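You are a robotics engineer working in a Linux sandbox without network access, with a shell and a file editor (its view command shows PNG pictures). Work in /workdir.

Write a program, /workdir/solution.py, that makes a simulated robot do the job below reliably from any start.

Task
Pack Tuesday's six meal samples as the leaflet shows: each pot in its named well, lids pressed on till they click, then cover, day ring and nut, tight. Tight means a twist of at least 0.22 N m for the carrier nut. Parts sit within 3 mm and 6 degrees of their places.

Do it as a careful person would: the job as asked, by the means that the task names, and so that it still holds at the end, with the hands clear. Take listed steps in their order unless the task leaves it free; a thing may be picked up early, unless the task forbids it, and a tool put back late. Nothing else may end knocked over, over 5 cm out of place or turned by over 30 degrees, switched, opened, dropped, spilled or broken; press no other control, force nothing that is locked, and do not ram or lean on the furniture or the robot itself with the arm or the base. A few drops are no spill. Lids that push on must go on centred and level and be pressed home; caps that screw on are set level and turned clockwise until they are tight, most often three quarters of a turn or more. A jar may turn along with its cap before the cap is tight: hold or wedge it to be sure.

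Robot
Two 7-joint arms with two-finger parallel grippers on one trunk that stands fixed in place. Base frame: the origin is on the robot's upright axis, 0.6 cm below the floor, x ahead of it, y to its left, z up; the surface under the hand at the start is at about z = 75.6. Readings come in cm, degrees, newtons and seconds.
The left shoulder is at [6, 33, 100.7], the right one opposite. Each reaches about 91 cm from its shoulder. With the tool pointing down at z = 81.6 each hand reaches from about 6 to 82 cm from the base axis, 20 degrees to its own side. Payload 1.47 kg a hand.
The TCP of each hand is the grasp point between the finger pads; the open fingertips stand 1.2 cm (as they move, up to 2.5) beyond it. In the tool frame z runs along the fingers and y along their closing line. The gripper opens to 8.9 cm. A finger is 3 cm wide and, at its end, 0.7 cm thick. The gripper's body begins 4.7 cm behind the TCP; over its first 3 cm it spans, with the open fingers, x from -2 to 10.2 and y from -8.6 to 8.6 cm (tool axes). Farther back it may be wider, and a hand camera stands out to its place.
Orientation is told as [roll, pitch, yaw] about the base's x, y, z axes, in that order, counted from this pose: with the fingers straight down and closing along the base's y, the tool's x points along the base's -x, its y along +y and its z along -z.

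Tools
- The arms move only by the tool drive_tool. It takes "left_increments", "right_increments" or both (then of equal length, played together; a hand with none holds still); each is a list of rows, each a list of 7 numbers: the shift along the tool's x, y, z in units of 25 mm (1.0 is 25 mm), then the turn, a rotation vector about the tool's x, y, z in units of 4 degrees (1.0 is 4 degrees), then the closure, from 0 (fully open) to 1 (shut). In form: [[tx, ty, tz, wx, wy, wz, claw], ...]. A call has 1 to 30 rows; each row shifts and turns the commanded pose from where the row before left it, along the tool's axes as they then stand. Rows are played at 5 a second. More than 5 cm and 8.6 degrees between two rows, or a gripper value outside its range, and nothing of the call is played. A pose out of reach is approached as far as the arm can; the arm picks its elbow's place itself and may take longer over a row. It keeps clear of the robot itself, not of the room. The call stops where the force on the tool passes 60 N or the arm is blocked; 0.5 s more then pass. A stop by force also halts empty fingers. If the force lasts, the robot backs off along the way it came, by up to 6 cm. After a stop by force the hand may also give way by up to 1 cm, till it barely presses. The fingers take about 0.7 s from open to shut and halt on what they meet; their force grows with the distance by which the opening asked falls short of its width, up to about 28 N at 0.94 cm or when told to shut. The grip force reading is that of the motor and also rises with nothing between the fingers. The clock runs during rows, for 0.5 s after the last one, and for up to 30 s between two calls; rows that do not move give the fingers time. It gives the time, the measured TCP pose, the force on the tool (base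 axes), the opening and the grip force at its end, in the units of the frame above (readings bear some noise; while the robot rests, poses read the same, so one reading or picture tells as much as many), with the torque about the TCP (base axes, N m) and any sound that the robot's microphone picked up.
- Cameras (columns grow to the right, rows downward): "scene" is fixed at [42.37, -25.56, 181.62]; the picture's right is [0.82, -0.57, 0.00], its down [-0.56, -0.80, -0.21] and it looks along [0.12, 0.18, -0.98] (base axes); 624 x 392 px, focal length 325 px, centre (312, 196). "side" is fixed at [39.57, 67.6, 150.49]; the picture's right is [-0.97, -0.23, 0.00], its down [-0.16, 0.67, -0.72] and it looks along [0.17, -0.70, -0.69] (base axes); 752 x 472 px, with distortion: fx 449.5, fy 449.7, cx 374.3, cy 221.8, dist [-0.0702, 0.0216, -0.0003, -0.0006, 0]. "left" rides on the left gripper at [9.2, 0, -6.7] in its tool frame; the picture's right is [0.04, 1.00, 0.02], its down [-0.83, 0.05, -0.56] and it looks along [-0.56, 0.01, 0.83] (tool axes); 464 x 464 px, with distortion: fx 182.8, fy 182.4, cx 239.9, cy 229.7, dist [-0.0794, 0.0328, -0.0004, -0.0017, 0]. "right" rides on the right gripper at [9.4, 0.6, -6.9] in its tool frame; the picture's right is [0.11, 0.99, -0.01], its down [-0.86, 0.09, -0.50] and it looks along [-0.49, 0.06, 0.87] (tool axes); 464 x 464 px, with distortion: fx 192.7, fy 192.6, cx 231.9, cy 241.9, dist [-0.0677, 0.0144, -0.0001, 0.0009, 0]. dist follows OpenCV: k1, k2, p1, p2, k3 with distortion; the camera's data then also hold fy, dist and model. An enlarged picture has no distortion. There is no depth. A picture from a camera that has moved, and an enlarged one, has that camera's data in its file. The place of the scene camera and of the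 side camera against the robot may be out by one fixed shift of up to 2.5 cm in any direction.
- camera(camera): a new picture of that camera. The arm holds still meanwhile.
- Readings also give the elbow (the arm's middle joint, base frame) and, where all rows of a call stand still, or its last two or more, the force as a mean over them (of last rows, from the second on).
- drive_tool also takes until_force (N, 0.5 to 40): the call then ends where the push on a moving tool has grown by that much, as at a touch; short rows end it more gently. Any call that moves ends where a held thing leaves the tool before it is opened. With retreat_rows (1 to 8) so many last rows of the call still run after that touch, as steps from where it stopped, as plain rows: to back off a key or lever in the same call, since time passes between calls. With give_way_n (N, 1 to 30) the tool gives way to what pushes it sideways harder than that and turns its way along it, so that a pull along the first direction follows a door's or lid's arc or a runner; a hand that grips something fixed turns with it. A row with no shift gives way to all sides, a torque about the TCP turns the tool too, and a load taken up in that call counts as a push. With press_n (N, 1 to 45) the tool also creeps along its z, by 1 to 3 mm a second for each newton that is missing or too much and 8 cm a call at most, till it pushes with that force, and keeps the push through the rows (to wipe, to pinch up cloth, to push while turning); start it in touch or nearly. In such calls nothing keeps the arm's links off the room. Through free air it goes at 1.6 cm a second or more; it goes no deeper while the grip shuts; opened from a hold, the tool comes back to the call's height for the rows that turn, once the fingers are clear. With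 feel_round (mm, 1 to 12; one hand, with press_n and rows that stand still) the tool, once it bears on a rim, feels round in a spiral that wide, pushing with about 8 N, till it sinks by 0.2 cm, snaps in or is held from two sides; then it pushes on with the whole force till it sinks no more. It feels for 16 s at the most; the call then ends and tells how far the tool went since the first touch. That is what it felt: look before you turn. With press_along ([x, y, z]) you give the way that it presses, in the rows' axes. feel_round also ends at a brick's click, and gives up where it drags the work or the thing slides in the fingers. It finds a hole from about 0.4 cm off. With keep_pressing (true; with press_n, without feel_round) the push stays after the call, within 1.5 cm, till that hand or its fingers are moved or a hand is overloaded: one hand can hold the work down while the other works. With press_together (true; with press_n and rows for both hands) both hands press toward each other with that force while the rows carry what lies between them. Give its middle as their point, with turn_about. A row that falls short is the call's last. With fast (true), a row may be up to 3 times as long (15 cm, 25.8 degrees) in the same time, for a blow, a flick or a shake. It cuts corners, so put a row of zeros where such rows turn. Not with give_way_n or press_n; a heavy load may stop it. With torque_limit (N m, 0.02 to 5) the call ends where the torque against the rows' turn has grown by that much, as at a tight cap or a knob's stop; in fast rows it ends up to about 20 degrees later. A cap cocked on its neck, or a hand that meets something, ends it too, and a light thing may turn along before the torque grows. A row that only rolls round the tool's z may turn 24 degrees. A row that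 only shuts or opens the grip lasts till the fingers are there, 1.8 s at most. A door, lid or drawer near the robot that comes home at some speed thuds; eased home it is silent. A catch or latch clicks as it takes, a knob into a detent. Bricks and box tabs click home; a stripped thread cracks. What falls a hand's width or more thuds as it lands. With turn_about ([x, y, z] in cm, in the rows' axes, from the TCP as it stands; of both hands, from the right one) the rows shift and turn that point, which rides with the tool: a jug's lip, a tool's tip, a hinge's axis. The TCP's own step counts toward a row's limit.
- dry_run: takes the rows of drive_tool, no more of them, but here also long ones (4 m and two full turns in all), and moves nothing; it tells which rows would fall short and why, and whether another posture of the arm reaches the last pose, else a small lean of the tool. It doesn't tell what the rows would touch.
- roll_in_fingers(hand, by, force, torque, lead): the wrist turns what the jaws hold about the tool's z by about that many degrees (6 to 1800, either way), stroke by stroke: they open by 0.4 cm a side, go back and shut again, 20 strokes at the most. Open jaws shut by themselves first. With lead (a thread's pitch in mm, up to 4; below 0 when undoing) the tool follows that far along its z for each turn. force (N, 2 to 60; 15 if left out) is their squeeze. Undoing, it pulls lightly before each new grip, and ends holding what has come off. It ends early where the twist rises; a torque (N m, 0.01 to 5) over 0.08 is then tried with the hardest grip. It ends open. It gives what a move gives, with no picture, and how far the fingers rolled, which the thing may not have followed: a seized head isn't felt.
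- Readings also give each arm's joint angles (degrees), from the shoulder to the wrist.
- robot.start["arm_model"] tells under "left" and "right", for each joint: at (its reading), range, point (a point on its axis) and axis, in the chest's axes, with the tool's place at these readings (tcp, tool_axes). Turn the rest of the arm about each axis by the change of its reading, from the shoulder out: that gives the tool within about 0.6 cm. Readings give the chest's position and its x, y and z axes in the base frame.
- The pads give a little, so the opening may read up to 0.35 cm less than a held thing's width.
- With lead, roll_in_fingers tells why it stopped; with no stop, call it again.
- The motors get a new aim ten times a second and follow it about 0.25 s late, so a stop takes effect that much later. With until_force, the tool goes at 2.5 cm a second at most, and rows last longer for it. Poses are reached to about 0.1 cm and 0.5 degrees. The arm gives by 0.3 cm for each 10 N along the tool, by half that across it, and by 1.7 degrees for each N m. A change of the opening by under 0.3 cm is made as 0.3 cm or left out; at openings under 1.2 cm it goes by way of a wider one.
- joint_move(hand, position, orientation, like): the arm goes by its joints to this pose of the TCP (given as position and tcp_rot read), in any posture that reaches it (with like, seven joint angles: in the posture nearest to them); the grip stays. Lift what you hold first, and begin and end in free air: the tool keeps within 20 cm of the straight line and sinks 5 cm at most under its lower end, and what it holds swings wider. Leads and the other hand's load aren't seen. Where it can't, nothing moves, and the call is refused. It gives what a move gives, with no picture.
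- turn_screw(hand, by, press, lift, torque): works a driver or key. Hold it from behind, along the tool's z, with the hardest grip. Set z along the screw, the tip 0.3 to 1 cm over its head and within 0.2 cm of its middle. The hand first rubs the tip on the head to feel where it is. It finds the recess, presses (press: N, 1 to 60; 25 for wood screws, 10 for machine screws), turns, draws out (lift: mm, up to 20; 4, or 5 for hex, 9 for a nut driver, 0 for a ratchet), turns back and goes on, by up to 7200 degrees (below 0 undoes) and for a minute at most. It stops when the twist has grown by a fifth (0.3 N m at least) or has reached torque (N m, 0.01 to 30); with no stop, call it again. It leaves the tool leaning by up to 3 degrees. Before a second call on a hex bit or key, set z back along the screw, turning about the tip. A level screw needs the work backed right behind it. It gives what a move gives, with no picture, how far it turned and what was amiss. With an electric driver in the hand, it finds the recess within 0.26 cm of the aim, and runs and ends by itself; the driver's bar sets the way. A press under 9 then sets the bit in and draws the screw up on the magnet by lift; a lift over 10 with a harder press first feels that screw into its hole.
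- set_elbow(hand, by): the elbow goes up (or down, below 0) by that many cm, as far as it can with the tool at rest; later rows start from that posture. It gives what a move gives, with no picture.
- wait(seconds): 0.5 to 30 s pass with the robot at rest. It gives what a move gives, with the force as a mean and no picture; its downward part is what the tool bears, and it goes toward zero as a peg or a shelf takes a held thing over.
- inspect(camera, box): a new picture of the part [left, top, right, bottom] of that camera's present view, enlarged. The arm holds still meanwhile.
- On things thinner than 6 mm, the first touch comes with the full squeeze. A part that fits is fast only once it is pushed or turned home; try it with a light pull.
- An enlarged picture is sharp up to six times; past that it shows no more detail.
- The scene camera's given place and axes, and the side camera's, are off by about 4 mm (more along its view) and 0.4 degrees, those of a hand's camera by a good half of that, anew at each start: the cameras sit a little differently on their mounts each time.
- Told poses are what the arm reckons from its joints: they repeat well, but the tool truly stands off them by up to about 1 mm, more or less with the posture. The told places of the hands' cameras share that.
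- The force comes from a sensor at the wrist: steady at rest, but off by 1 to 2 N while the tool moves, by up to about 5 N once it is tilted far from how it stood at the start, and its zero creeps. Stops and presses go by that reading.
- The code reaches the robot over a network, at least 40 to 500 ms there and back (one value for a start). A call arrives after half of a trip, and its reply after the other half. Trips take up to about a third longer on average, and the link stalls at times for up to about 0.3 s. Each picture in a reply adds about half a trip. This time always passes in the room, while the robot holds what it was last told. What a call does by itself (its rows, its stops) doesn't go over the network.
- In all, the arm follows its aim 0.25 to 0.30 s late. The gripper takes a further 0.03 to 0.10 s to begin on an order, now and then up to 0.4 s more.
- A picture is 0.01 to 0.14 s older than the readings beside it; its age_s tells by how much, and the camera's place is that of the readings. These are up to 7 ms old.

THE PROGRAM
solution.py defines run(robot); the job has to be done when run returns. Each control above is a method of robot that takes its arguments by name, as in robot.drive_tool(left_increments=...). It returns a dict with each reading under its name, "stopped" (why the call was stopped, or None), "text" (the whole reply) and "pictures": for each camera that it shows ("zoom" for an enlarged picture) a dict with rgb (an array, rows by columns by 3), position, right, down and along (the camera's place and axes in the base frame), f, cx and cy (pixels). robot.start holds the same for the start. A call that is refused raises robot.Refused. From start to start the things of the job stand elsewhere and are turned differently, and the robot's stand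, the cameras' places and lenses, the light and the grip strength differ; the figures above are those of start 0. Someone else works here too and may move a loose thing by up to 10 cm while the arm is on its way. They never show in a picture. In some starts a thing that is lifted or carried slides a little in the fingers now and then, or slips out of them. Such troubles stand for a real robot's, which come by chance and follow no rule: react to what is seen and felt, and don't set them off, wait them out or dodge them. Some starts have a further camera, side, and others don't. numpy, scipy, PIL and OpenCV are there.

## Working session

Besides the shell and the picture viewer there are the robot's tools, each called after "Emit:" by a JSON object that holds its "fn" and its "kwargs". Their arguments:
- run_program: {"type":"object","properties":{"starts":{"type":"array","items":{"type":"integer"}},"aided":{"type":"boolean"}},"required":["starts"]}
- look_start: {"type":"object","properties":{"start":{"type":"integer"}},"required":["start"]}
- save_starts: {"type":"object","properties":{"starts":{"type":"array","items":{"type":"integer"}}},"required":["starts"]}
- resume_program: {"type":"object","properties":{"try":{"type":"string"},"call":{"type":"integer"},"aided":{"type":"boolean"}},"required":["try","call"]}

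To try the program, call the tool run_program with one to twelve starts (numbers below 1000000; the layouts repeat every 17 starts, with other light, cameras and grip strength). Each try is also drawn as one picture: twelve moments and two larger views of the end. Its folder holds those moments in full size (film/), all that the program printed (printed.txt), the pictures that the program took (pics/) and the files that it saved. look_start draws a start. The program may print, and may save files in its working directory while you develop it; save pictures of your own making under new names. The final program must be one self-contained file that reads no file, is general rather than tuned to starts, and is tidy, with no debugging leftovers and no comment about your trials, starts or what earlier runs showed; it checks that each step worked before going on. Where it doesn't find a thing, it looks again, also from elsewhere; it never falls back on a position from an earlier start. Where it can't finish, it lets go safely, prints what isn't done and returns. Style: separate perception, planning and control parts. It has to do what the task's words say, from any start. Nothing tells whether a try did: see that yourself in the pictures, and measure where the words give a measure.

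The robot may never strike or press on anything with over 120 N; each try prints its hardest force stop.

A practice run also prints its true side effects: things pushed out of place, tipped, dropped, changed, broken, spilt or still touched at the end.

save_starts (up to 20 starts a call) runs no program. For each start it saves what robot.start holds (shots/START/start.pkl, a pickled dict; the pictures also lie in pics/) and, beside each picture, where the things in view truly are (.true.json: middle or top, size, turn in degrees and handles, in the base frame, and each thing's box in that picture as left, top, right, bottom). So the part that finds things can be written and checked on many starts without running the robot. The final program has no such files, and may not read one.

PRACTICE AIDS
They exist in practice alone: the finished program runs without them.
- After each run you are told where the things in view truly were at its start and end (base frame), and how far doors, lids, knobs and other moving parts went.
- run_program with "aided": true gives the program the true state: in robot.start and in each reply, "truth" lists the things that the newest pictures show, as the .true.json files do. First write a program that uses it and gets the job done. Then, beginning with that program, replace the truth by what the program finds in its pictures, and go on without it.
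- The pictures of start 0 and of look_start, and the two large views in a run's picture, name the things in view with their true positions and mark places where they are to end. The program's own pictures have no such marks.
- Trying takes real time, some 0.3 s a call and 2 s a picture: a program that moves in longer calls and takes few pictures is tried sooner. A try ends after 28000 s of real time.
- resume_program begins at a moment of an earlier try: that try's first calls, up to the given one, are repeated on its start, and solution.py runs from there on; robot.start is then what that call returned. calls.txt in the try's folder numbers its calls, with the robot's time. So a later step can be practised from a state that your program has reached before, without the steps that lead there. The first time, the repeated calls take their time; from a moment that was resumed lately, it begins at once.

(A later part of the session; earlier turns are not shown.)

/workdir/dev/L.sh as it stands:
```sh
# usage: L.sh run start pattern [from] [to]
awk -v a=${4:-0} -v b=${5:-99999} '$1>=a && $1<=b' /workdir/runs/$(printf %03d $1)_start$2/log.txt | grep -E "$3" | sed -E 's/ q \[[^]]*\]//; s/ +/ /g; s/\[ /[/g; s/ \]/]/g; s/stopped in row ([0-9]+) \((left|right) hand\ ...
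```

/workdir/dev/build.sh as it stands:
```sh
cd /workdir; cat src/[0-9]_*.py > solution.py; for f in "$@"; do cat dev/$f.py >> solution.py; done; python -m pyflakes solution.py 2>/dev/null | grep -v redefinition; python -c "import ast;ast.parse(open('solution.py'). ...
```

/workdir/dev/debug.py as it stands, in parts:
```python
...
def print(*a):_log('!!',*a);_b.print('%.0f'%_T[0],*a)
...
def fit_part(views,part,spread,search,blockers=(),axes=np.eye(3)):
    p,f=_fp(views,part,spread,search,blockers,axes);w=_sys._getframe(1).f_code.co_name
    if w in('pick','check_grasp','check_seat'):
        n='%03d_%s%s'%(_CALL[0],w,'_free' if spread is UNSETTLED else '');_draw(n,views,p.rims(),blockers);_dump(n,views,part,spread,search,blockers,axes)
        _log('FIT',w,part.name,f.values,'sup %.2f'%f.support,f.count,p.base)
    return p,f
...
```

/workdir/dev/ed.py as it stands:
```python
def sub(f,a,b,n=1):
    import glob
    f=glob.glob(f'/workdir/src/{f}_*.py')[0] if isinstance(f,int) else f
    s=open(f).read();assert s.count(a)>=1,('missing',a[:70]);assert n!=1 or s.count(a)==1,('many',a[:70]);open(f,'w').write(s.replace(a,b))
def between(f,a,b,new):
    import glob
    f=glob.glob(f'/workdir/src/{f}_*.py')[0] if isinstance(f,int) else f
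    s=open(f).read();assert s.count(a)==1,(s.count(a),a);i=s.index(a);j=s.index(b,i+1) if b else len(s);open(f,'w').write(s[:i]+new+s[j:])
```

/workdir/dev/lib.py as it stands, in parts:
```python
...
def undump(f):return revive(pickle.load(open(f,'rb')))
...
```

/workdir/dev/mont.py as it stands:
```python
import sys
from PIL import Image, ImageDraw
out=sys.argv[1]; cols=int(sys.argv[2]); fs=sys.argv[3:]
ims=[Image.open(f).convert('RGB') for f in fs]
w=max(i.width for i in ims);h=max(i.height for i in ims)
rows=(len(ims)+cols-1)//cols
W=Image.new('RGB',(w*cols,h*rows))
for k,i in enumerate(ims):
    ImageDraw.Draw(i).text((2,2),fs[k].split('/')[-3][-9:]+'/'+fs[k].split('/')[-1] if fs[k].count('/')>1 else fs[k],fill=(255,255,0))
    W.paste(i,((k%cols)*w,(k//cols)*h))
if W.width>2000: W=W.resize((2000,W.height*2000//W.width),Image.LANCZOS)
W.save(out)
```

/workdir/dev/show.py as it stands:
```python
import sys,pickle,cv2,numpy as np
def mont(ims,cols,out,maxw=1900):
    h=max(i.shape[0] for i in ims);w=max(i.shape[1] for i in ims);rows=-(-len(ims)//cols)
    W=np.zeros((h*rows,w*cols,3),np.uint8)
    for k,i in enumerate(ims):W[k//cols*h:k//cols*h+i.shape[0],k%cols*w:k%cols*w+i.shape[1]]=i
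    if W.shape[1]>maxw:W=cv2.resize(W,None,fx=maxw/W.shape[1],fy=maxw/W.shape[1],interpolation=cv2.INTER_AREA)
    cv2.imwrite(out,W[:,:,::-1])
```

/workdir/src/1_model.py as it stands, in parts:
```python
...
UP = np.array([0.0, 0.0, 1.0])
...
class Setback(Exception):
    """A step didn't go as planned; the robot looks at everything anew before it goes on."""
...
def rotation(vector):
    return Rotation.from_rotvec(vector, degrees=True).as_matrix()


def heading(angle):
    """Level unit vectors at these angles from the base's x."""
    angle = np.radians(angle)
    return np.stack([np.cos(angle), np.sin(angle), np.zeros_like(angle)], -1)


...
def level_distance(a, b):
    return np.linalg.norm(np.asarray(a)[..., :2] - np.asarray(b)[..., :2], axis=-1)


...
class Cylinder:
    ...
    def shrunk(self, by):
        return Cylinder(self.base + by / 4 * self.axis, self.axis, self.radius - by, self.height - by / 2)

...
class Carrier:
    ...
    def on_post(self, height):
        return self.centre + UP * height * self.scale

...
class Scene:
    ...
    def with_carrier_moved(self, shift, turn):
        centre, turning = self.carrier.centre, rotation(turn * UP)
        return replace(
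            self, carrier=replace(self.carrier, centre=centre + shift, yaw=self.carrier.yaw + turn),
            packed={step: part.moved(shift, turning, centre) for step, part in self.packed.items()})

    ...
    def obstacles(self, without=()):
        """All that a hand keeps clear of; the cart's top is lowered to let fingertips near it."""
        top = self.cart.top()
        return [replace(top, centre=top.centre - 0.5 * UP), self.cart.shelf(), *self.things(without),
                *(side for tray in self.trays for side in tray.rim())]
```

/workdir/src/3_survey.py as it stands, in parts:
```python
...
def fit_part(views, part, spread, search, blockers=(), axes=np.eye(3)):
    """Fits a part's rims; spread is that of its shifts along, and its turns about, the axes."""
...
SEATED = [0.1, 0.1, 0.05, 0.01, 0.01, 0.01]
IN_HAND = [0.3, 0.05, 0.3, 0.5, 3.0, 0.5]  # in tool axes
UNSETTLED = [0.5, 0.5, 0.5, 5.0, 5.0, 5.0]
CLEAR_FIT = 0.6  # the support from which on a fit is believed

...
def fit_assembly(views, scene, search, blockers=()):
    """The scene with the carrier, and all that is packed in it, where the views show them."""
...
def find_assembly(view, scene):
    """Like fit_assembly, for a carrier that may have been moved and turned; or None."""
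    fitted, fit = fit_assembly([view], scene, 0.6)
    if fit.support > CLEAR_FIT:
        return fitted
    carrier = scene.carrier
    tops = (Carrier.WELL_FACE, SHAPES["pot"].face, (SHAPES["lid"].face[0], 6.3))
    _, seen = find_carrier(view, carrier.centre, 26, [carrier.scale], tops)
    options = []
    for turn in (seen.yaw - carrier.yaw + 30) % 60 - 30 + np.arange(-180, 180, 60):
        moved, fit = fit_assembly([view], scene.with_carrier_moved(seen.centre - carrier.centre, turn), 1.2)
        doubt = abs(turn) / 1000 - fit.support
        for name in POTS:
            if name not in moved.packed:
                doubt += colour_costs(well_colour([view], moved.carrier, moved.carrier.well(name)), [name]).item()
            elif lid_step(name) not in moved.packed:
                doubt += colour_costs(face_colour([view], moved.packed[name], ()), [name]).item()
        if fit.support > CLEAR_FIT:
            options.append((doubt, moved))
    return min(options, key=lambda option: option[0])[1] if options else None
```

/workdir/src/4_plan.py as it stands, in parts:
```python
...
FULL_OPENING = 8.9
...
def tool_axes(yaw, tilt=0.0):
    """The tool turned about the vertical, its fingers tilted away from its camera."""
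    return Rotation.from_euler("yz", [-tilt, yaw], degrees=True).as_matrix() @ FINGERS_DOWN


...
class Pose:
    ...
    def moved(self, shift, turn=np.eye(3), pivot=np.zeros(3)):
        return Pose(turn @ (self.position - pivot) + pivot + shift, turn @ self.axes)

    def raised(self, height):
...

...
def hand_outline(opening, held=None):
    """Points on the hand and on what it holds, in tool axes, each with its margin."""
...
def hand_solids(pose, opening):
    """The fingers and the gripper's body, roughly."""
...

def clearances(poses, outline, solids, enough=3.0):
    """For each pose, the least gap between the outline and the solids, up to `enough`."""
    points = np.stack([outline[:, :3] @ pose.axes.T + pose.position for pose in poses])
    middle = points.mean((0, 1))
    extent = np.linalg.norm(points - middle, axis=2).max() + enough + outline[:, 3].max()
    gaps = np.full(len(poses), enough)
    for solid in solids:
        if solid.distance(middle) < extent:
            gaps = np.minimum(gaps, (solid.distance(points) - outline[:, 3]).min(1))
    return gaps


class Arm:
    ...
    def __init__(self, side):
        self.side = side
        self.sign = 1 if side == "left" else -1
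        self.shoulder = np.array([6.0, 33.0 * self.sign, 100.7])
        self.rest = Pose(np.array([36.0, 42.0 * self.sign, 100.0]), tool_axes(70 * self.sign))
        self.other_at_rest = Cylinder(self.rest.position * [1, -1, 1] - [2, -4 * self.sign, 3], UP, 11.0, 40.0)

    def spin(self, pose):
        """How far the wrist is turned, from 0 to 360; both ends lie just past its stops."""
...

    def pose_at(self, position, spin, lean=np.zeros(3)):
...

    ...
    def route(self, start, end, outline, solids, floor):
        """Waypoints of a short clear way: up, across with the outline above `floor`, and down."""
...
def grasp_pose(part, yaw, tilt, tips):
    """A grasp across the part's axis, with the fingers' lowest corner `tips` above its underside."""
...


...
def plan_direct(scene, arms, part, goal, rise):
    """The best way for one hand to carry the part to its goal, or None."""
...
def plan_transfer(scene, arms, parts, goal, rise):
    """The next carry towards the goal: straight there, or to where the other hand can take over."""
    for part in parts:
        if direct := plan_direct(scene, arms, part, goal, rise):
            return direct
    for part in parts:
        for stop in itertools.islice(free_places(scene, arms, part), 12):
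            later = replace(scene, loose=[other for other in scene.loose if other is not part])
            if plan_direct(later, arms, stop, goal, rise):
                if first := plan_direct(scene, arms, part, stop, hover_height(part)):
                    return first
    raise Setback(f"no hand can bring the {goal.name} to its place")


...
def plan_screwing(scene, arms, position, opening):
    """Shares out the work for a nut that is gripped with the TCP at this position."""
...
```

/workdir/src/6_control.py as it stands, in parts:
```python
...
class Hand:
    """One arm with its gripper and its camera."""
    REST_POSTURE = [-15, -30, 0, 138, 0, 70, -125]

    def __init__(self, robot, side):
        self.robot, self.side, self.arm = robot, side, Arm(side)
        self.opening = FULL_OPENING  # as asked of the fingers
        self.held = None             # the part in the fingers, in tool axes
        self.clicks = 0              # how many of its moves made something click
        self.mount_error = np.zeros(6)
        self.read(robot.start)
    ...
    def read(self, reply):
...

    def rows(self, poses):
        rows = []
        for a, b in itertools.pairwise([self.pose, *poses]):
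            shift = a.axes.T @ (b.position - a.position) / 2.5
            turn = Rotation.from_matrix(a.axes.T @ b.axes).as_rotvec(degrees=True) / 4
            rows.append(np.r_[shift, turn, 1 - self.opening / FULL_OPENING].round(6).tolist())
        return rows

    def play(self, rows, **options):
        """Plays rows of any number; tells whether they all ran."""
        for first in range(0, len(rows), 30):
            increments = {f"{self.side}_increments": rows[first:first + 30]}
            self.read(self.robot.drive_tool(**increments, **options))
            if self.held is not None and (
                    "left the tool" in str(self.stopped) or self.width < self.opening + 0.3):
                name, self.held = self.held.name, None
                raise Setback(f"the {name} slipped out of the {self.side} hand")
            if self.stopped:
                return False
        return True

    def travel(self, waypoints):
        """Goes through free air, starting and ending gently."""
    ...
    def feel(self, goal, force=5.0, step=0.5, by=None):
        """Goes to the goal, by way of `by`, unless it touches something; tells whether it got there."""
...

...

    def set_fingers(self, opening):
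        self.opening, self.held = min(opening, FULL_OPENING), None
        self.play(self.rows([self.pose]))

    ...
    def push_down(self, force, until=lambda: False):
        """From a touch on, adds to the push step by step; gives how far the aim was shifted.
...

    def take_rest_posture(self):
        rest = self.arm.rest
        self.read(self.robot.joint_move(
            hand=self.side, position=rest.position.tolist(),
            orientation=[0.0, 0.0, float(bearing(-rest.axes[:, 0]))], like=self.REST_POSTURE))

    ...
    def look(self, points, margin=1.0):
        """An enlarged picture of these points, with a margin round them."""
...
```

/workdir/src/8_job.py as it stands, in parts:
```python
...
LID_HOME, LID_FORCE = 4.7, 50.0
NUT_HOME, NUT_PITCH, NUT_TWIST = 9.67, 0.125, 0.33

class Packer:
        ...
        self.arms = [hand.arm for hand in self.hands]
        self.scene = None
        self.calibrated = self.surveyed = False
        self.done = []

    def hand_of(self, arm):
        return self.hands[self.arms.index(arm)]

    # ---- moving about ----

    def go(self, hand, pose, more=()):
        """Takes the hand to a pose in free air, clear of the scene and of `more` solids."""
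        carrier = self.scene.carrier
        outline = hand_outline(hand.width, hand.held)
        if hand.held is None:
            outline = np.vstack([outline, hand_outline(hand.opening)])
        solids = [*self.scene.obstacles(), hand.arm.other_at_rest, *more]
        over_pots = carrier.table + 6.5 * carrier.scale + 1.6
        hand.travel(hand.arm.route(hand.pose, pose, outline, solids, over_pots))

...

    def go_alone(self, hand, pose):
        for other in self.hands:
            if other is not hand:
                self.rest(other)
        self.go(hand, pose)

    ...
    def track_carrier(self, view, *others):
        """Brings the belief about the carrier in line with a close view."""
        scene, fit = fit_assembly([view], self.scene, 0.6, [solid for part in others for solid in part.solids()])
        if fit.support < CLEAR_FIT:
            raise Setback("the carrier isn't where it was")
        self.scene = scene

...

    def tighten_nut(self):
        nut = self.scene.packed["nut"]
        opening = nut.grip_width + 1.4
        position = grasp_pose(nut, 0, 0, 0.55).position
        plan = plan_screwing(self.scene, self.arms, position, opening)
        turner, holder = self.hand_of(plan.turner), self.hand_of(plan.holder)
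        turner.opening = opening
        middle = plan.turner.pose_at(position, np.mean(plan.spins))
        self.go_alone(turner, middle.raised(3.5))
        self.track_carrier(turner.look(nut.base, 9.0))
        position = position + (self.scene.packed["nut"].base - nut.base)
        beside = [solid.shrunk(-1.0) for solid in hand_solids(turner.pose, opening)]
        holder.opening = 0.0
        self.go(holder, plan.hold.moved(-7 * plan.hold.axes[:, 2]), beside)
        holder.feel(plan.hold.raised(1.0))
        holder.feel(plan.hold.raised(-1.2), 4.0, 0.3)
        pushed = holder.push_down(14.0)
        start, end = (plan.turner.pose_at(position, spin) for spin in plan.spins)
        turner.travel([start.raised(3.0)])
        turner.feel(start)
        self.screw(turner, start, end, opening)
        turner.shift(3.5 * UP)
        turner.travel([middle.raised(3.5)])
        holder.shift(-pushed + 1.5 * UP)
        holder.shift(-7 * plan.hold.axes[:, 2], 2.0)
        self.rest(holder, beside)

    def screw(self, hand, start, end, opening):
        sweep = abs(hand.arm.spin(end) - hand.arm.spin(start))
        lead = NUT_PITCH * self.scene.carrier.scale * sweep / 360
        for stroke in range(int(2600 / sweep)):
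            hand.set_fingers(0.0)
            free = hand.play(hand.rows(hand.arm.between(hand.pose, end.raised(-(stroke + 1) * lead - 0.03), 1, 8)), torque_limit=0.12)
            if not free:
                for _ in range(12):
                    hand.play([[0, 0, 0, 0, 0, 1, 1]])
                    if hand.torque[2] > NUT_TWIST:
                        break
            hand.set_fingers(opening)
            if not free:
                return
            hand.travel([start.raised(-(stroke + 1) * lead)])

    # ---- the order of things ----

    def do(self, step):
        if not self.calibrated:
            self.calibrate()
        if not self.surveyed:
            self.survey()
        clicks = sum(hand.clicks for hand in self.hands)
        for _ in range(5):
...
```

```bash
cd /workdir && cat runs/014_start21/log.txt | sed -E 's/ +/ /g; s/l D<run//; s/q \[[^]]* (-?[0-9]+)\]/q7 \1/' | paste - - | cut -c1-200 | sed -E 's/\t 0 [0-9]+//' | tail -n +2
```

```text
 0 571 holder [-1.0, -1.1, 14.4] T [0.03 0.15 0.02]  [64.93 6.52 89.41] F [-3. -0.9 2.8] Tz 0.0 w 3.31 q7 -30
 0 573 holder [1.1, 1.1, 13.6] T [0.03 0.18 0. ]  [65.01 6.44 89.32] F [ 0.9 -0.2 1. ] Tz 0.0 w 4.72 q7 155
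 0 576 holder [-0.5, -0.6, 15.6] T [0.03 0.14 0. ]  [64.99 6.45 89.4 ] F [-1.4 -2.1 1.2] Tz -0.01 w 3.35 q7 155
 0 577 holder [0.5, 0.5, 14.0] T [-0.01 0.13 -0.01]  [64.89 6.51 89.32] F [-4.9 -0.3 3. ] Tz 0.01 w 3.35 q7 -30
 0 580 holder [0.5, 0.5, 14.2] T [ 0.2 -0.18 0.01]  [65.1 6.55 89.26] F [ 0.5 -0.1 0.6] Tz -0.02 w 4.68 q7 155
 0 584 holder [0.3, -0.1, 14.1] T [ 0. 0.08 -0.02]  [65.02 6.43 89.32] F [-0.7 -1.5 2.7] Tz -0.02 w 3.31 q7 155
 0 585 holder [0.5, 0.5, 13.9] T [ 0. 0.2 -0.02]  [64.92 6.53 89.26] F [-5.7 0.8 4.2] Tz 0.01 w 3.31 q7 -31
 0 588 holder [0.8, 0.5, 14.1] T [0.05 0.06 0.01]  [65.06 6.47 89.16] F [ 0.5 -0.4 1.2] Tz -0.02 w 4.72 q7 155
 0 592 holder [0.4, 0.8, 14.3] T [ 0.04 0.09 -0.02]  [65.02 6.42 89.18] F [ 0.9 -2.1 0.6] Tz -0.03 w 3.31 q7 155
 0 593 holder [0.5, 0.9, 14.7] T [ 0.06 0.19 -0.03]  [64.91 6.59 89.11] F [-6.1 0.6 3.5] Tz 0.02 w 3.31 q7 -31
 0 597 holder [0.8, 0.6, 13.7] T [ 0.13 -0.02 0.02]  [64.99 6.5 89.06] F [ 0.1 -0.1 1. ] Tz -0.01 w 4.72 q7 155
 0 601 holder [0.9, 1.0, 13.2] T [-0.01 0.04 -0.01]  [65.04 6.42 89.1 ] F [-1.9 -2.1 3. ] Tz -0.01 w 3.35 q7 155
 0 602 holder [0.4, 0.5, 14.2] T [ 0.02 0.02 -0.01]  [64.89 6.57 89.03] F [-5.8 0.7 4.5] Tz 0.01 w 3.35 q7 -31
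 0 606 holder [0.7, 0.5, 14.3] T [0.22 0.03 0.01]  [65.05 6.55 89.01] F [ 0.7 -1. 1.2] Tz -0.01 w 4.68 q7 154
 0 610 holder [-0.4, -0.4, 14.1] T [ 0.14 0.1 -0.01]  [65.03 6.43 88.95] F [ 1. -1.9 0.9] Tz -0.02 w 3.28 q7 154
 0 611 holder [-2.0, -0.9, 15.3] T [-0.06 0.08 -0.02]  [64.91 6.58 88.86] F [-4.2 0.6 2.8] Tz 0.02 w 3.28 q7 -31
 0 615 holder [-0.9, -0.4, 14.8] T [0.14 0.22 0.02]  [65.11 6.53 88.92] F [ 0.4 -0.7 0.5] Tz 0.0 w 4.68 q7 154
 0 618 holder [0.4, 0.4, 14.0] T [0.09 0.06 0. ]  [65. 6.46 88.85] F [-0.8 -2.3 0.7] Tz 0.01 w 3.31 q7 154
 0 620 holder [0.9, 0.9, 14.0] T [0.04 0.09 0.01]  [64.91 6.53 88.76] F [-3.7 -0.9 0.8] Tz 0.01 w 3.31 q7 -31
 0 623 holder [0.7, 0.5, 14.4] T [ 0.13 -0.12 0.01]  [65.03 6.53 88.75] F [ 0.6 -0.2 0.9] Tz -0.02 w 4.68 q7 154
 0 627 holder [0.4, 0.4, 14.4] T [ 0.01 0.1 -0.02]  [64.96 6.49 88.81] F [-1.1 -2.1 3. ] Tz 0.0 w 3.35 q7 154
 0 628 holder [0.0, 0.9, 14.4] T [0.02 0.09 0. ]  [64.93 6.51 88.71] F [-3.5 -1. 2.1] Tz 0.02 w 3.35 q7 -31
 0 634 holder [0.2, 0.6, 14.0] T [ 0.18 -0.13 0.02]  [65.05 6.61 88.77] F [0.4 0.1 0.7] Tz -0.01 w 4.64 q7 154
 0 638 holder [0.4, 1.0, 13.6] T [-0.03 0.06 -0.01]  [65.03 6.41 88.81] F [-0.5 -1.6 2.4] Tz -0.01 w 3.28 q7 154
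 0 639 holder [0.0, 0.5, 14.4] T [-0.11 0.21 -0.01]  [64.89 6.58 88.74] F [-5.7 0.5 3.5] Tz 0.02 w 3.28 q7 -31
 0 645 holder [0.3, 0.6, 14.0] T [ 0.29 -0.01 0.02]  [65.04 6.51 88.74] F [ 0.3 -0.9 0.7] Tz 0.0 w 4.68 q7 154
 0 649 holder [0.0, 0.2, 14.3] T [0.12 0.05 0. ]  [65.03 6.42 88.79] F [-0.5 -2.6 2.4] Tz 0.02 w 3.31 q7 154
 0 650 holder [0.2, 0.5, 14.2] T [0.08 0.07 0.02]  [64.92 6.54 88.72] F [-3.8 -0.6 2.1] Tz 0.02 w 3.31 q7 -31
 0 656 holder [0.7, 0.7, 14.2] T [ 0.13 -0.15 0.02]  [64.99 6.48 88.73] F [ 0.6 -0.3 1. ] Tz -0.01 w 4.72 q7 154
 0 660 holder [-0.4, 0.1, 14.9] T [ 0.04 0.09 -0.01]  [65.02 6.4 88.8 ] F [-0.9 -1.6 2.8] Tz 0.0 w 3.35 q7 154
 0 660 holder [0.2, 0.6, 14.6] T [-0.01 0.11 0. ]  [64.89 6.57 88.74] F [-0.2 -0.8 1.2] Tz -0.02 w 3.35 q7 -31 stopped in row 25 (left hand): the torque grew by the amount asked; the commanded 
 0 668 holder [0.5, 0.4, 1.5] T [-0.13 0.1 -0.02]  [64.9 6.57 88.74] F [ 0.3 -0.7 1.2] Tz 0.09 w 3.35 q7 -33
 0 669 holder [0.2, 0.6, 1.5] T [-0.03 0.11 0.09]  [64.9 6.57 88.74] F [ 0.5 -0.4 1.3] Tz 0.12 w 3.35 q7 -35
 0 670 holder [0.2, 0.5, 1.2] T [-0.05 0.12 0.12]  [64.9 6.57 88.74] F [ 0.8 -0.7 0.9] Tz 0.14 w 3.35 q7 -36
 0 671 holder [0.3, 0.5, 1.5] T [0.03 0.03 0.14]  [64.91 6.57 88.74] F [ 0.6 -0.3 0.7] Tz 0.17 w 3.35 q7 -38
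 0 672 holder [0.3, 0.6, 1.3] T [0.02 0.06 0.17]  [64.91 6.57 88.74] F [ 2.1 -1.2 1. ] Tz 0.16 w 3.35 q7 -40
 0 672 holder [0.3, 0.6, 1.2] T [-0.05 0.18 0.16]  [64.91 6.57 88.74] F [ 1.8 -0.5 0.6] Tz 0.18 w 3.35 q7 -42
 0 673 holder [0.4, 0.5, 1.3] T [-0.01 0.39 0.18]  [64.91 6.58 88.74] F [ 1.6 -1.4 0.6] Tz 0.22 w 3.35 q7 -44
 0 674 holder [0.4, 0.4, 1.2] T [-0.04 -0.1 0.22]  [64.92 6.58 88.74] F [-1.5 0.4 1.5] Tz 0.18 w 3.35 q7 -45
 0 675 holder [0.3, 0.6, 1.4] T [ 0.07 -0.26 0.18]  [64.92 6.58 88.73] F [-0.3 0.2 0.4] Tz 0.25 w 3.35 q7 -48
 0 676 holder [0.1, 0.6, 1.3] T [-0.03 -0.3 0.25]  [64.93 6.57 88.73] F [0.1 0.5 1.3] Tz 0.31 w 3.35 q7 -49
 0 677 holder [0.3, 0.8, 1.4] T [-0.05 0.2 0.31]  [64.93 6.57 88.73] F [ 1.9 -0.6 0.7] Tz 0.4 w 3.35 q7 -51
 0 678 holder [0.3, 0.6, 1.2] T [-0.03 0.08 0.4 ]  [64.94 6.59 88.73] F [-0.2 -0.3 0.6] Tz 0.42 w 3.35 q7 -53
 0 678 holder [0.3, 0.5, 1.3] T [-0.02 0.05 0.42]  [64.94 6.61 88.73] F [0.3 0.1 1. ] Tz 0.37 w 3.35 q7 -55
 0 679 holder [0.2, 0.4, 1.3] T [-0.03 0.08 0.37]  [64.97 6.62 88.74] F [ 0.5 -0.3 0.8] Tz 0.34 w 3.31 q7 -57
 0 680 holder [0.2, 0.5, 1.3] T [0.04 0.02 0.34]  [64.97 6.63 88.74] F [2.1 0.5 0.9] Tz 0.3 w 3.31 q7 -58
 0 681 holder [0.2, 0.4, 1.5] T [0.02 0.17 0.3 ]  [64.97 6.58 88.74] F [0.9 1.2 1.6] Tz 0.21 w 3.31 q7 -60
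 0 682 holder [0.3, 0.6, 1.3] T [0.05 0.17 0.21]  [64.96 6.58 88.75] F [0.4 0.1 0.6] Tz -0.01 w 4.72 q7 -61
 0 683 holder [0.1, 0.4, 1.4] T [-0.02 0.06 -0.01]	
```

```bash
cd /workdir; ls runs/011_start21/*asm.jpg | tail -9 | xargs python dev/mont.py out/a.png 3; bash dev/L.sh 11 21 'ASM' 230 300 | cut -c1-100
```

```text
238 430 ASM track_carrier<insert [-0.21 0.16 0.01 0.51] sup 0.69 400 [64.9 6.48 76.19] 33.9
244 437 ASM track_carrier<check_seat [-0. 0.04 0. 0.26] sup 0.70 354 [64.9 6.52 76.19] 34.2
262 474 ASM track_carrier<insert [-0.06 -0.04 0.01 0.4] sup 0.79 332 [64.84 6.49 76.19] 34.6
267 484 ASM track_carrier<check_seat [-0. -0.04 0.01 -0.08] sup 0.79 335 [64.83 6.44 76.19] 34.5
276 502 ASM track_carrier<insert [0.16 -0.03 0.01 -0.3] sup 0.68 354 [64.99 6.41 76.19] 34.2
282 511 ASM track_carrier<check_seat [-0.01 0.02 0.02 -0.07] sup 0.67 393 [64.98 6.43 76.19] 34.2
290 525 ASM track_carrier<insert [-0.04 -0.03 0.01 0.26] sup 0.64 369 [64.94 6.4 76.19] 34.4
295 532 ASM track_carrier<check_seat [0.02 -0.01 0.01 -0.29] sup 0.61 359 [64.96 6.39 76.19] 34.1
299 545 ASM track_carrier<tighten_nut [-0.1 0.13 0.01 0.12] sup 0.63 491 [64.86 6.52 76.19] 34.2
```

View /workdir/out/a.png

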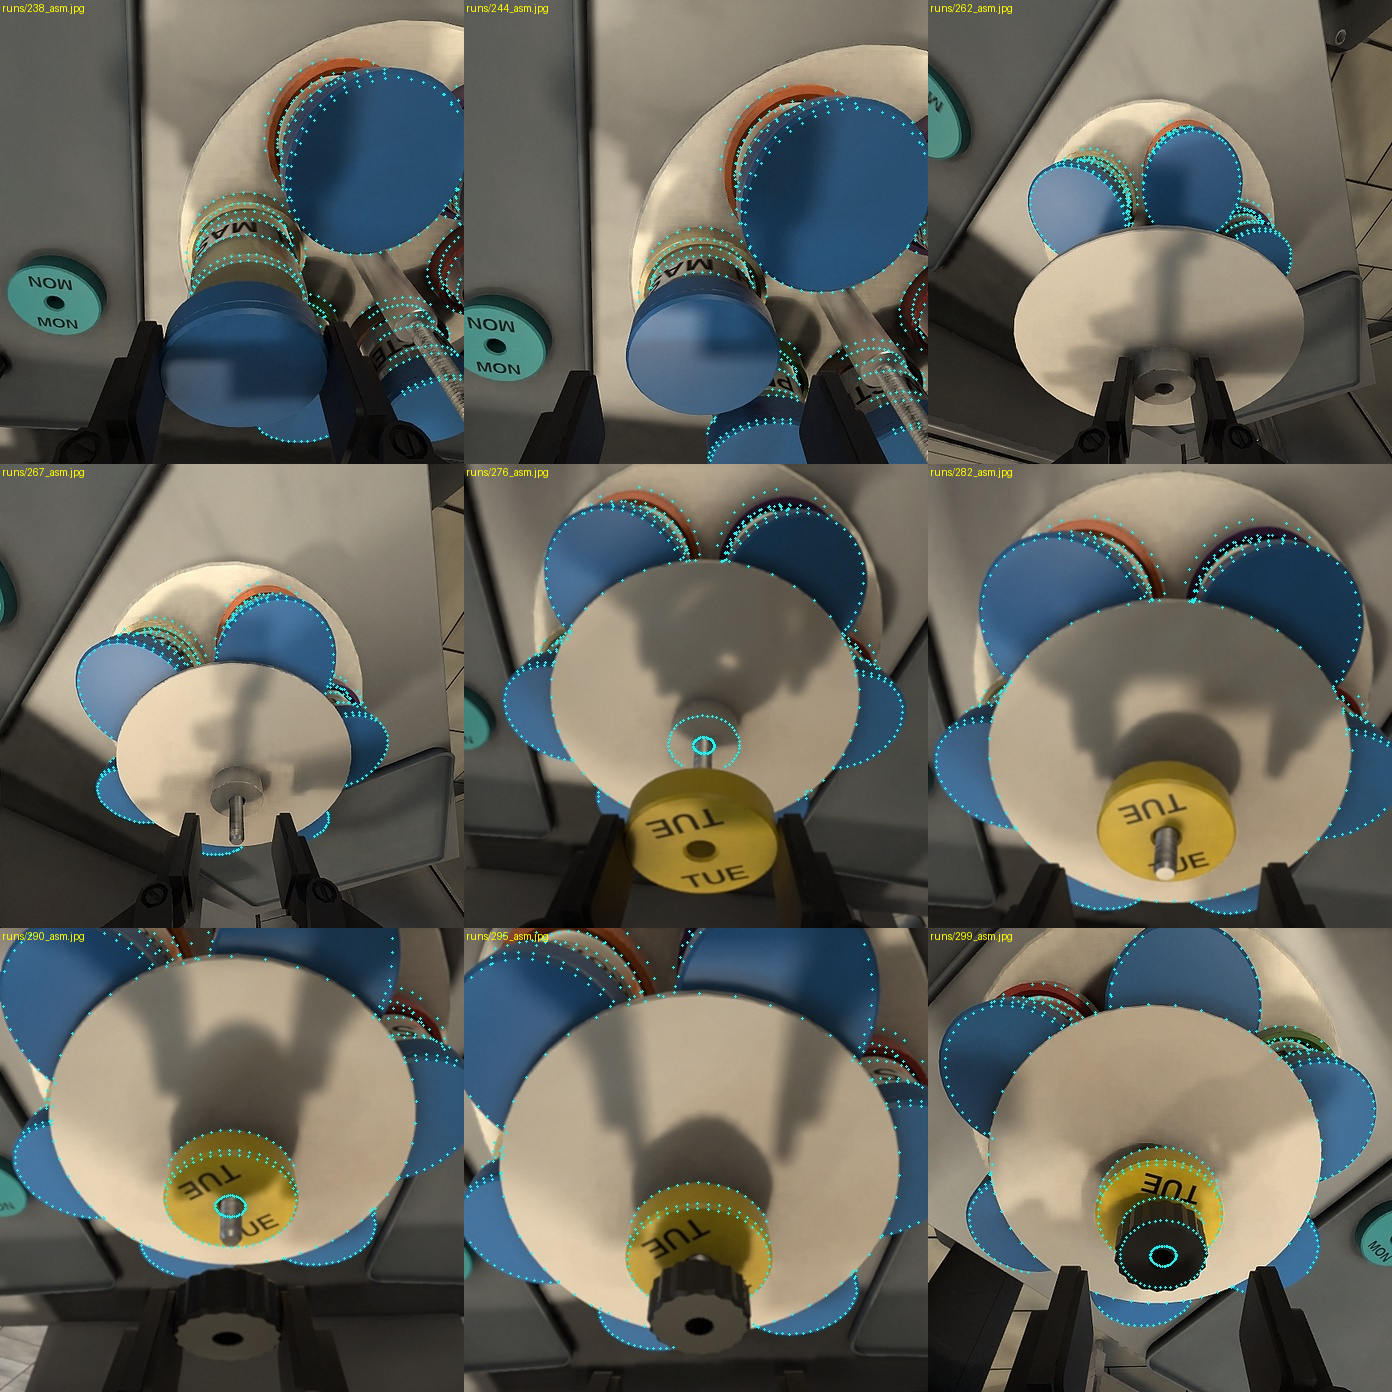

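```bash
cd /workdir && nproc && cat > dev/t5.py <<'E'
from lib import *
from multiprocessing import Pool
pat=sys.argv[1]
def one(f):
    rng=np.random.default_rng(abs(hash(f))%1000);a=list(undump(f));o=[]
    for d in(0,rng.uniform(1.2,3),rng.uniform(3,9)):
        sh=d*heading(rng.uniform(0,360))
        if 'asm' in f:
            s,ft=fit_assembly(a[0],a[1].with_carrier_moved(sh,0),*a[2:]);e=level_distance(s.carrier.centre,a[1].carrier.centre)
        else:
            p,ft=fit_part(a[0],a[1].moved(sh),*a[2:]);e=level_distance(p.base,a[1].base)
        o.append(ft.support if d==0 or e>.5 else np.nan)
    return o
if __name__=='__main__':
  with Pool(4) as P:
    for k in('asm','pick','check_seat','check_grasp'):
        fs=sorted(glob.glob(f'runs/{pat}/*_{k}.pkl'));r=np.array(P.map(one,fs))
        print(k,len(r),'true',np.percentile(r[:,0],[0,2,10,50]),'near',np.nanpercentile(r[:,1],[50,90,98,100]),'far',np.nanpercentile(r[:,2],[50,90,98,100]),fs[r[:,0].argmin()],fs[np.nanargmax(np.nanmax(r[:,1:],1))])
E
OMP_NUM_THREADS=1 python dev/t5.py '011_*'
```

```text
2
asm 97 true [0.61 0.64 0.68 0.79] near [0.27 0.38 0.46 0.48] far [0.22 0.31 0.36 0.41] runs/011_start21/295_asm.pkl runs/011_start21/063_asm.pkl
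pick 40 true [0.16 0.6  0.8  0.88] near [0.22 0.33 0.4  0.43] far [0.15 0.3  0.38 0.38] runs/011_start23/042_pick.pkl runs/011_start25/126_pick.pkl
check_seat 35 true [0.71 0.73 0.77 0.86] near [0.23 0.33 0.37 0.4 ] far [0.21 0.35 0.54 0.55] runs/011_start21/082_check_seat.pkl runs/011_start25/124_check_seat.pkl
check_grasp 51 true [0.69 0.74 0.81 0.88] near [0.32 0.52 0.53 0.56] far [0.29 0.41 0.53 0.62] runs/011_start23/153_check_grasp.pkl runs/011_start21/134_check_grasp.pkl
```

```bash
cd /workdir && cat > dev/x1.py <<'E'

def run(robot):
    h=Hand(robot,'left')
    def D(rows,**k):
        p=h.pose.position;r=robot.drive_tool(left_increments=rows,**k);h.read(r);a=h.pose.position-p;h.read(robot.wait(seconds=1.0));print(rows[0][2],len(rows),'want %.3f'%(rows[0][2]*2.5*len(rows)),a,h.pose.position-p)
    D([[0,0,.4,0,0,0,0]]*2)
    for v in(.0011,.0011,.0011,.0028,.0028,.0028,.1014,.1):D([[0,0,v,0,0,0,0]]*30)
    for v in(.0011,.0011,.0011):D([[0,0,v,0,0,-.3,0]]*30,torque_limit=.2)
    for v in(.0028,.0028):D([[0,0,v,0,0,.3,0]]*30,torque_limit=.2)
E
bash dev/build.sh debug x1
```

```text
(no output)
```

Emit:
{"fn": "resume_program", "kwargs": {"try": "011_start19", "call": 2, "aided": true}}

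```text
start 19: the program ran to its end; ended at 112 s after 29 calls; force stops 0; side effects: none; picture: runs/015_start19/film.png
truly, at the start (base frame, cm): sample carrier middle [46.7, 13.0, 81.5], turned -84.0 degrees; soup sample pot middle [48.5, 37.5, 78.8], turned -133.0 degrees; stew sample pot middle [50.1, 29.4, 78.8], turned -177.0 degrees; peas sample pot middle [48.9, -5.0, 78.8], turned -18.0 degrees; mash sample pot middle [49.5, -20.7, 78.8], turned 52.0 degrees; carrots sample pot middle [47.3, -12.8, 78.8], turned 156.0 degrees; berries sample pot middle [49.3, 47.4, 78.8], turned -23.0 degrees; carrier cover middle [59.7, 35.2, 77.0], turned 96.0 degrees; tuesday ring middle [57.7, -12.2, 76.7], turned -157.0 degrees; sample lid middle [39.7, 31.9, 76.9], turned -86.0 degrees; sample lid middle [41.3, 45.5, 76.9], turned 152.0 degrees; sample lid middle [39.3, 38.8, 76.9], turned 86.0 degrees; sample lid middle [41.1, -21.3, 76.9], turned 88.0 degrees; sample lid middle [40.5, -3.9, 76.9], turned 38.0 degrees; sample lid middle [39.9, -13.8, 76.9], turned -179.0 degrees; carrier nut middle [61.0, -6.2, 77.0], turned 141.0 degrees
truly, at the end (base frame, cm): sample carrier middle [46.7, 13.0, 81.5], turned -84.0 degrees; soup sample pot middle [48.5, 37.5, 78.8], turned -133.0 degrees; stew sample pot middle [50.1, 29.4, 78.8], turned -177.0 degrees; peas sample pot middle [48.9, -5.0, 78.8], turned -18.0 degrees; mash sample pot middle [49.5, -20.7, 78.8], turned 52.0 degrees; carrots sample pot middle [47.3, -12.8, 78.8], turned 156.0 degrees; berries sample pot middle [49.3, 47.4, 78.8], turned -23.0 degrees; carrier cover middle [59.7, 35.2, 77.0], turned 96.0 degrees; tuesday ring middle [57.7, -12.2, 76.7], turned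 -157.0 degrees; sample lid middle [39.7, 31.9, 76.9], turned -86.0 degrees; sample lid middle [41.3, 45.5, 76.9], turned 152.0 degrees; sample lid middle [39.3, 38.8, 76.9], turned 86.0 degrees; sample lid middle [41.1, -21.3, 76.9], turned 88.0 degrees; sample lid middle [40.5, -3.9, 76.9], turned 38.0 degrees; sample lid middle [39.9, -13.8, 76.9], turned -179.0 degrees; carrier nut middle [61.0, -6.2, 77.0], turned 141.0 degrees
4 0.4 2 want 2.000 [ 0.02  0.   -1.96] [ 0.02  0.   -1.97]
12 0.0011 30 want 0.083 [0. 0. 0.] [0. 0. 0.]
20 0.0011 30 want 0.083 [0. 0. 0.] [0. 0. 0.]
28 0.0011 30 want 0.083 [0. 0. 0.] [0. 0. 0.]
37 0.0028 30 want 0.210 [-0.01  0.   -0.3 ] [-0.01  0.   -0.3 ]
45 0.0028 30 want 0.210 [ 0.01  0.01 -0.29] [ 0.01  0.01 -0.29]
53 0.0028 30 want 0.210 [ 0.   -0.01 -0.32] [ 0.   -0.01 -0.32]
62 0.1014 30 want 7.605 [ 0.01  0.02 -7.55] [ 0.01  0.02 -7.53]
70 0.1 30 want 7.500 [ 0.   -0.02 -7.52] [ 0.   -0.03 -7.5 ]
78 0.0011 30 want 0.083 [0.04 0.01 0.06] [0.04 0.01 0.06]
86 0.0011 30 want 0.083 [ 0.01 -0.01 -0.03] [ 0.01 -0.01 -0.03]
95 0.0011 30 want 0.083 [-0.01  0.    0.03] [-0.02  0.    0.03]
103 0.0028 30 want 0.210 [-0.05  0.03 -0.31] [-0.06  0.02 -0.32]
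111 0.0028 30 want 0.210 [-0.01  0.   -0.29] [-0.01 -0.01 -0.3 ]
```

```bash
cd /workdir/dev && python - <<'E'
from ed import *
sub(4,'''        self.rest = Pose(np.array([36.0, 42.0 * self.sign, 100.0]), tool_axes(70 * self.sign))
        self.other_at_rest = Cylinder(self.rest.position * [1, -1, 1] - [2, -4 * self.sign, 3], UP, 11.0, 40.0)
''','''        self.rest = Pose(np.array([33.0, 50.0 * self.sign, 100.0]), tool_axes(85 * self.sign))
        self.other_at_rest = Cylinder(np.array([32.0, -46.0 * self.sign, 60.0]), UP, 11.0, 80.0)
''')
sub(6,"REST_POSTURE = [-15,","REST_POSTURE = [-30,")
sub(4,'''    for part in parts:
        if direct := plan_direct(scene, arms, part, goal, rise):
            return direct
''','''    options = []
    for part in parts:
        if direct := plan_direct(scene, arms, part, goal, rise):
            options.append(direct)
            if direct.cost < 1:
                break
    if options:
        return min(options, key=lambda option: option.cost)
''')
between(6,'''    def rows(self, poses):''','''    def play(''','''    def rows(self, poses):
        """Rows from the present pose through these; what one loses by rounding, the next makes up."""
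        rows, at = [], self.pose
        for pose in poses:
            shift = (at.axes.T @ (pose.position - at.position)).round(2)
            turn = Rotation.from_matrix(at.axes.T @ pose.axes).as_rotvec(degrees=True).round(1)
            at = Pose(at.position + at.axes @ shift, at.axes @ rotation(turn))
            rows.append(np.r_[shift / 2.5, turn / 4, 1 - self.opening / FULL_OPENING].tolist())
        return rows

''')
sub(6,'''    def set_fingers(self''','''    def roll(self, angle, step, shift=np.zeros(3), **options):
        """Turns the arm's aim about the tool's axis, clockwise from above, and shifts it on the way."""
        shares = np.linspace(0, 1, int(np.ceil(abs(angle) / step)) + 1)[1:]
        poses = [Pose(self.pose.position + share * shift, self.pose.axes @ rotation(share * angle * UP))
                 for share in shares]
        return self.play(self.rows(poses), **options)

    def set_fingers(self''')
sub(3,'''CLEAR_FIT = 0.6  # the support from which on a fit is believed''','''CLEAR_FIT, CLEAR_ASSEMBLY = 0.58, 0.5  # the supports from which on a fit is believed''')
sub(3,"if fit.support > CLEAR_FIT:","if fit.support > CLEAR_ASSEMBLY:",2)
sub(8,'''        if fit.support < CLEAR_FIT:
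            raise Setback("the carrier''','''        if fit.support < CLEAR_ASSEMBLY:
            raise Setback("the carrier''')
between(8,'''    def tighten_nut(self):''','''    # ---- the order''','''    def tighten_nut(self):
        """Screws the nut down with one hand while the other holds the carrier."""
        nut = self.scene.packed["nut"]
        opening = nut.grip_width + 1.4
        position = grasp_pose(nut, 0, 0, 0.55).position
        plan = plan_screwing(self.scene, self.arms, position, opening)
        turner, holder = self.hand_of(plan.turner), self.hand_of(plan.holder)
        above = plan.turner.pose_at(position, np.mean(plan.spins)).raised(3.5)
        turner.opening, holder.opening = opening, 0.0
        self.go_alone(turner, above)
        self.go(holder, plan.hold.moved(-7 * plan.hold.axes[:, 2]))
        hold = plan.hold.moved((self.sight_nut(turner).base - nut.base) * [1, 1, 0])
        if not holder.feel(hold.raised(1.0)) or holder.feel(hold.raised(-1.2), 4.0, 0.3):
            raise Setback("the fingers didn't come to rest on a lid to hold the carrier")
        holder.push_down(HOLDING_FORCE)

        start = plan.turner.pose_at(position + self.sight_nut(turner).base - nut.base, plan.spins[0])
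        turner.travel([start.raised(3.0)])
        if not (turner.feel(start.raised(1.8)) and turner.feel(start)):
            raise Setback("the fingers met something on their way down to the nut")
        twist = self.screw(turner, holder, abs(plan.spins[1] - plan.spins[0]), opening)

        turner.shift(3.5 * UP)
        turner.travel([above])
        holder.shift(3.0 * UP)
        holder.shift(-7 * plan.hold.axes[:, 2], 2.0)
        self.rest(holder)
        short = self.sight_nut(turner).base[2] - self.scene.carrier.on_post(NUT_HOME)[2]
        if short > 0.28 or twist < NUT_TIGHT:
            raise Setback(f"the nut took {twist:.2f} N m and stands {short:.1f} cm above the day ring")

    def sight_nut(self, hand):
        """The nut on its thread, as the hand above it sees it."""
        view = hand.look(self.scene.packed["nut"].base, 9.0)
        self.track_carrier(view, self.scene.packed["nut"])
        nut, fit = fit_part([view], self.scene.packed["nut"], ON_THREAD, 0.6)
        if fit.support < CLEAR_FIT:
            del self.scene.packed["nut"]
            raise Setback("the nut isn't on the post")
        self.scene.packed["nut"] = nut
        return nut

    def screw(self, turner, holder, sweep, opening):
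        """Runs the nut down stroke by stroke, then tightens it; gives the greatest twist."""
        lead = -NUT_PITCH * self.scene.carrier.scale * sweep / 360 * UP
        first_spin, lowest = turner.arm.spin(turner.pose), turner.pose.position[2] - 0.7
        for _ in range(int(9 * 360 / sweep)):
            turner.set_fingers(0.0)
            yielding = 0.01 * turner.force * [1, 1, 0]
            free = turner.roll(sweep, 8.0, yielding + lead * (turner.pose.position[2] > lowest),
                               torque_limit=0.09)
            yielding = 0.01 * turner.force * [1, 1, 0]
            turner.set_fingers(opening)
            turner.roll(-abs(turner.arm.spin(turner.pose) - first_spin), 8.0, yielding)
            if not free:
                holder.push_down(HOLDING_FORCE)  # a stop takes the push off both hands
                twist = turner.twist(NUT_TWIST, min(sweep, 60))
                turner.set_fingers(opening)
                if twist > NUT_TIGHT:
                    return twist
                turner.roll(-abs(turner.arm.spin(turner.pose) - first_spin), 8.0)
        return 0.0

''')
sub(6,'''    def take_rest_posture(self):''','''    def twist(self, torque, angle):
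        """Grips and turns in small steps until this torque or angle is reached; gives the greatest torque."""
        unloaded, greatest = self.torque[2], 0.0
        self.set_fingers(0.0)
        for _ in range(int(angle / 3)):
            self.roll(3.0, 1.5)
            greatest = max(greatest, self.torque[2] - unloaded)
            if greatest >= torque:
                break
        return greatest

    def take_rest_posture(self):''')
sub(8,'''NUT_HOME, NUT_PITCH, NUT_TWIST = 9.67, 0.125, 0.33''','''NUT_HOME, NUT_PITCH, HOLDING_FORCE = 9.67, 0.125, 14.0
NUT_TWIST, NUT_TIGHT = 0.36, 0.28  # N m: the twist aimed at, and the least that counts''')
sub(3,'''IN_HAND =''','''ON_THREAD = [0.08, 0.08, 0.4, 0.01, 0.01, 0.01]
IN_HAND =''')
between(8,'''    def go(self, hand, pose, more=()):''','''    def go_alone''','''    def go(self, hand, pose):
        """Takes the hand to a pose in free air, clear of the scene and of the other hand."""
        carrier, other = self.scene.carrier, self.other(hand)
        outline = hand_outline(hand.width, hand.held)
        if hand.held is None:
            outline = np.vstack([outline, hand_outline(hand.opening)])
        solids = [*self.scene.obstacles(), *hand_space(other.pose, other.width)]
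        over_pots = carrier.table + 6.5 * carrier.scale + 1.6
        hand.travel(hand.arm.route(hand.pose, pose, outline, solids, over_pots))

    def rest(self, hand):
        if level_distance(hand.pose.position, hand.arm.rest.position) > 2:
            self.go(hand, hand.arm.rest)
            if abs(hand.joints[2]) > 30:
                hand.take_rest_posture()

''')
sub(8,'''        for other in self.hands:
            if other is not hand:
                self.rest(other)
''','''        self.rest(self.other(hand))
''')
sub(8,'''    # ---- moving about''','''    def other(self, hand):
        return self.hands[1 - self.hands.index(hand)]

    # ---- moving about''')
sub(4,'''def clearances(''','''def hand_space(pose, opening):
    """The room that the other hand leaves to this one and to its camera."""
    camera = Cylinder(pose.position + pose.axes @ [3.0, 0.0, -8.5], pose.axes[:, 0], 3.0, 9.0)
    return [solid.shrunk(-1.0) for solid in (*hand_solids(pose, opening), camera)]


def clearances(''')
s=open('debug.py').read()
s=s.replace("if w in('pick','check_grasp','check_seat'):","if w in('pick','check_grasp','check_seat','sight_nut'):")
open('debug.py','w').write(s)
E
cd ..; bash dev/build.sh debug
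```

```text
(no output)
```

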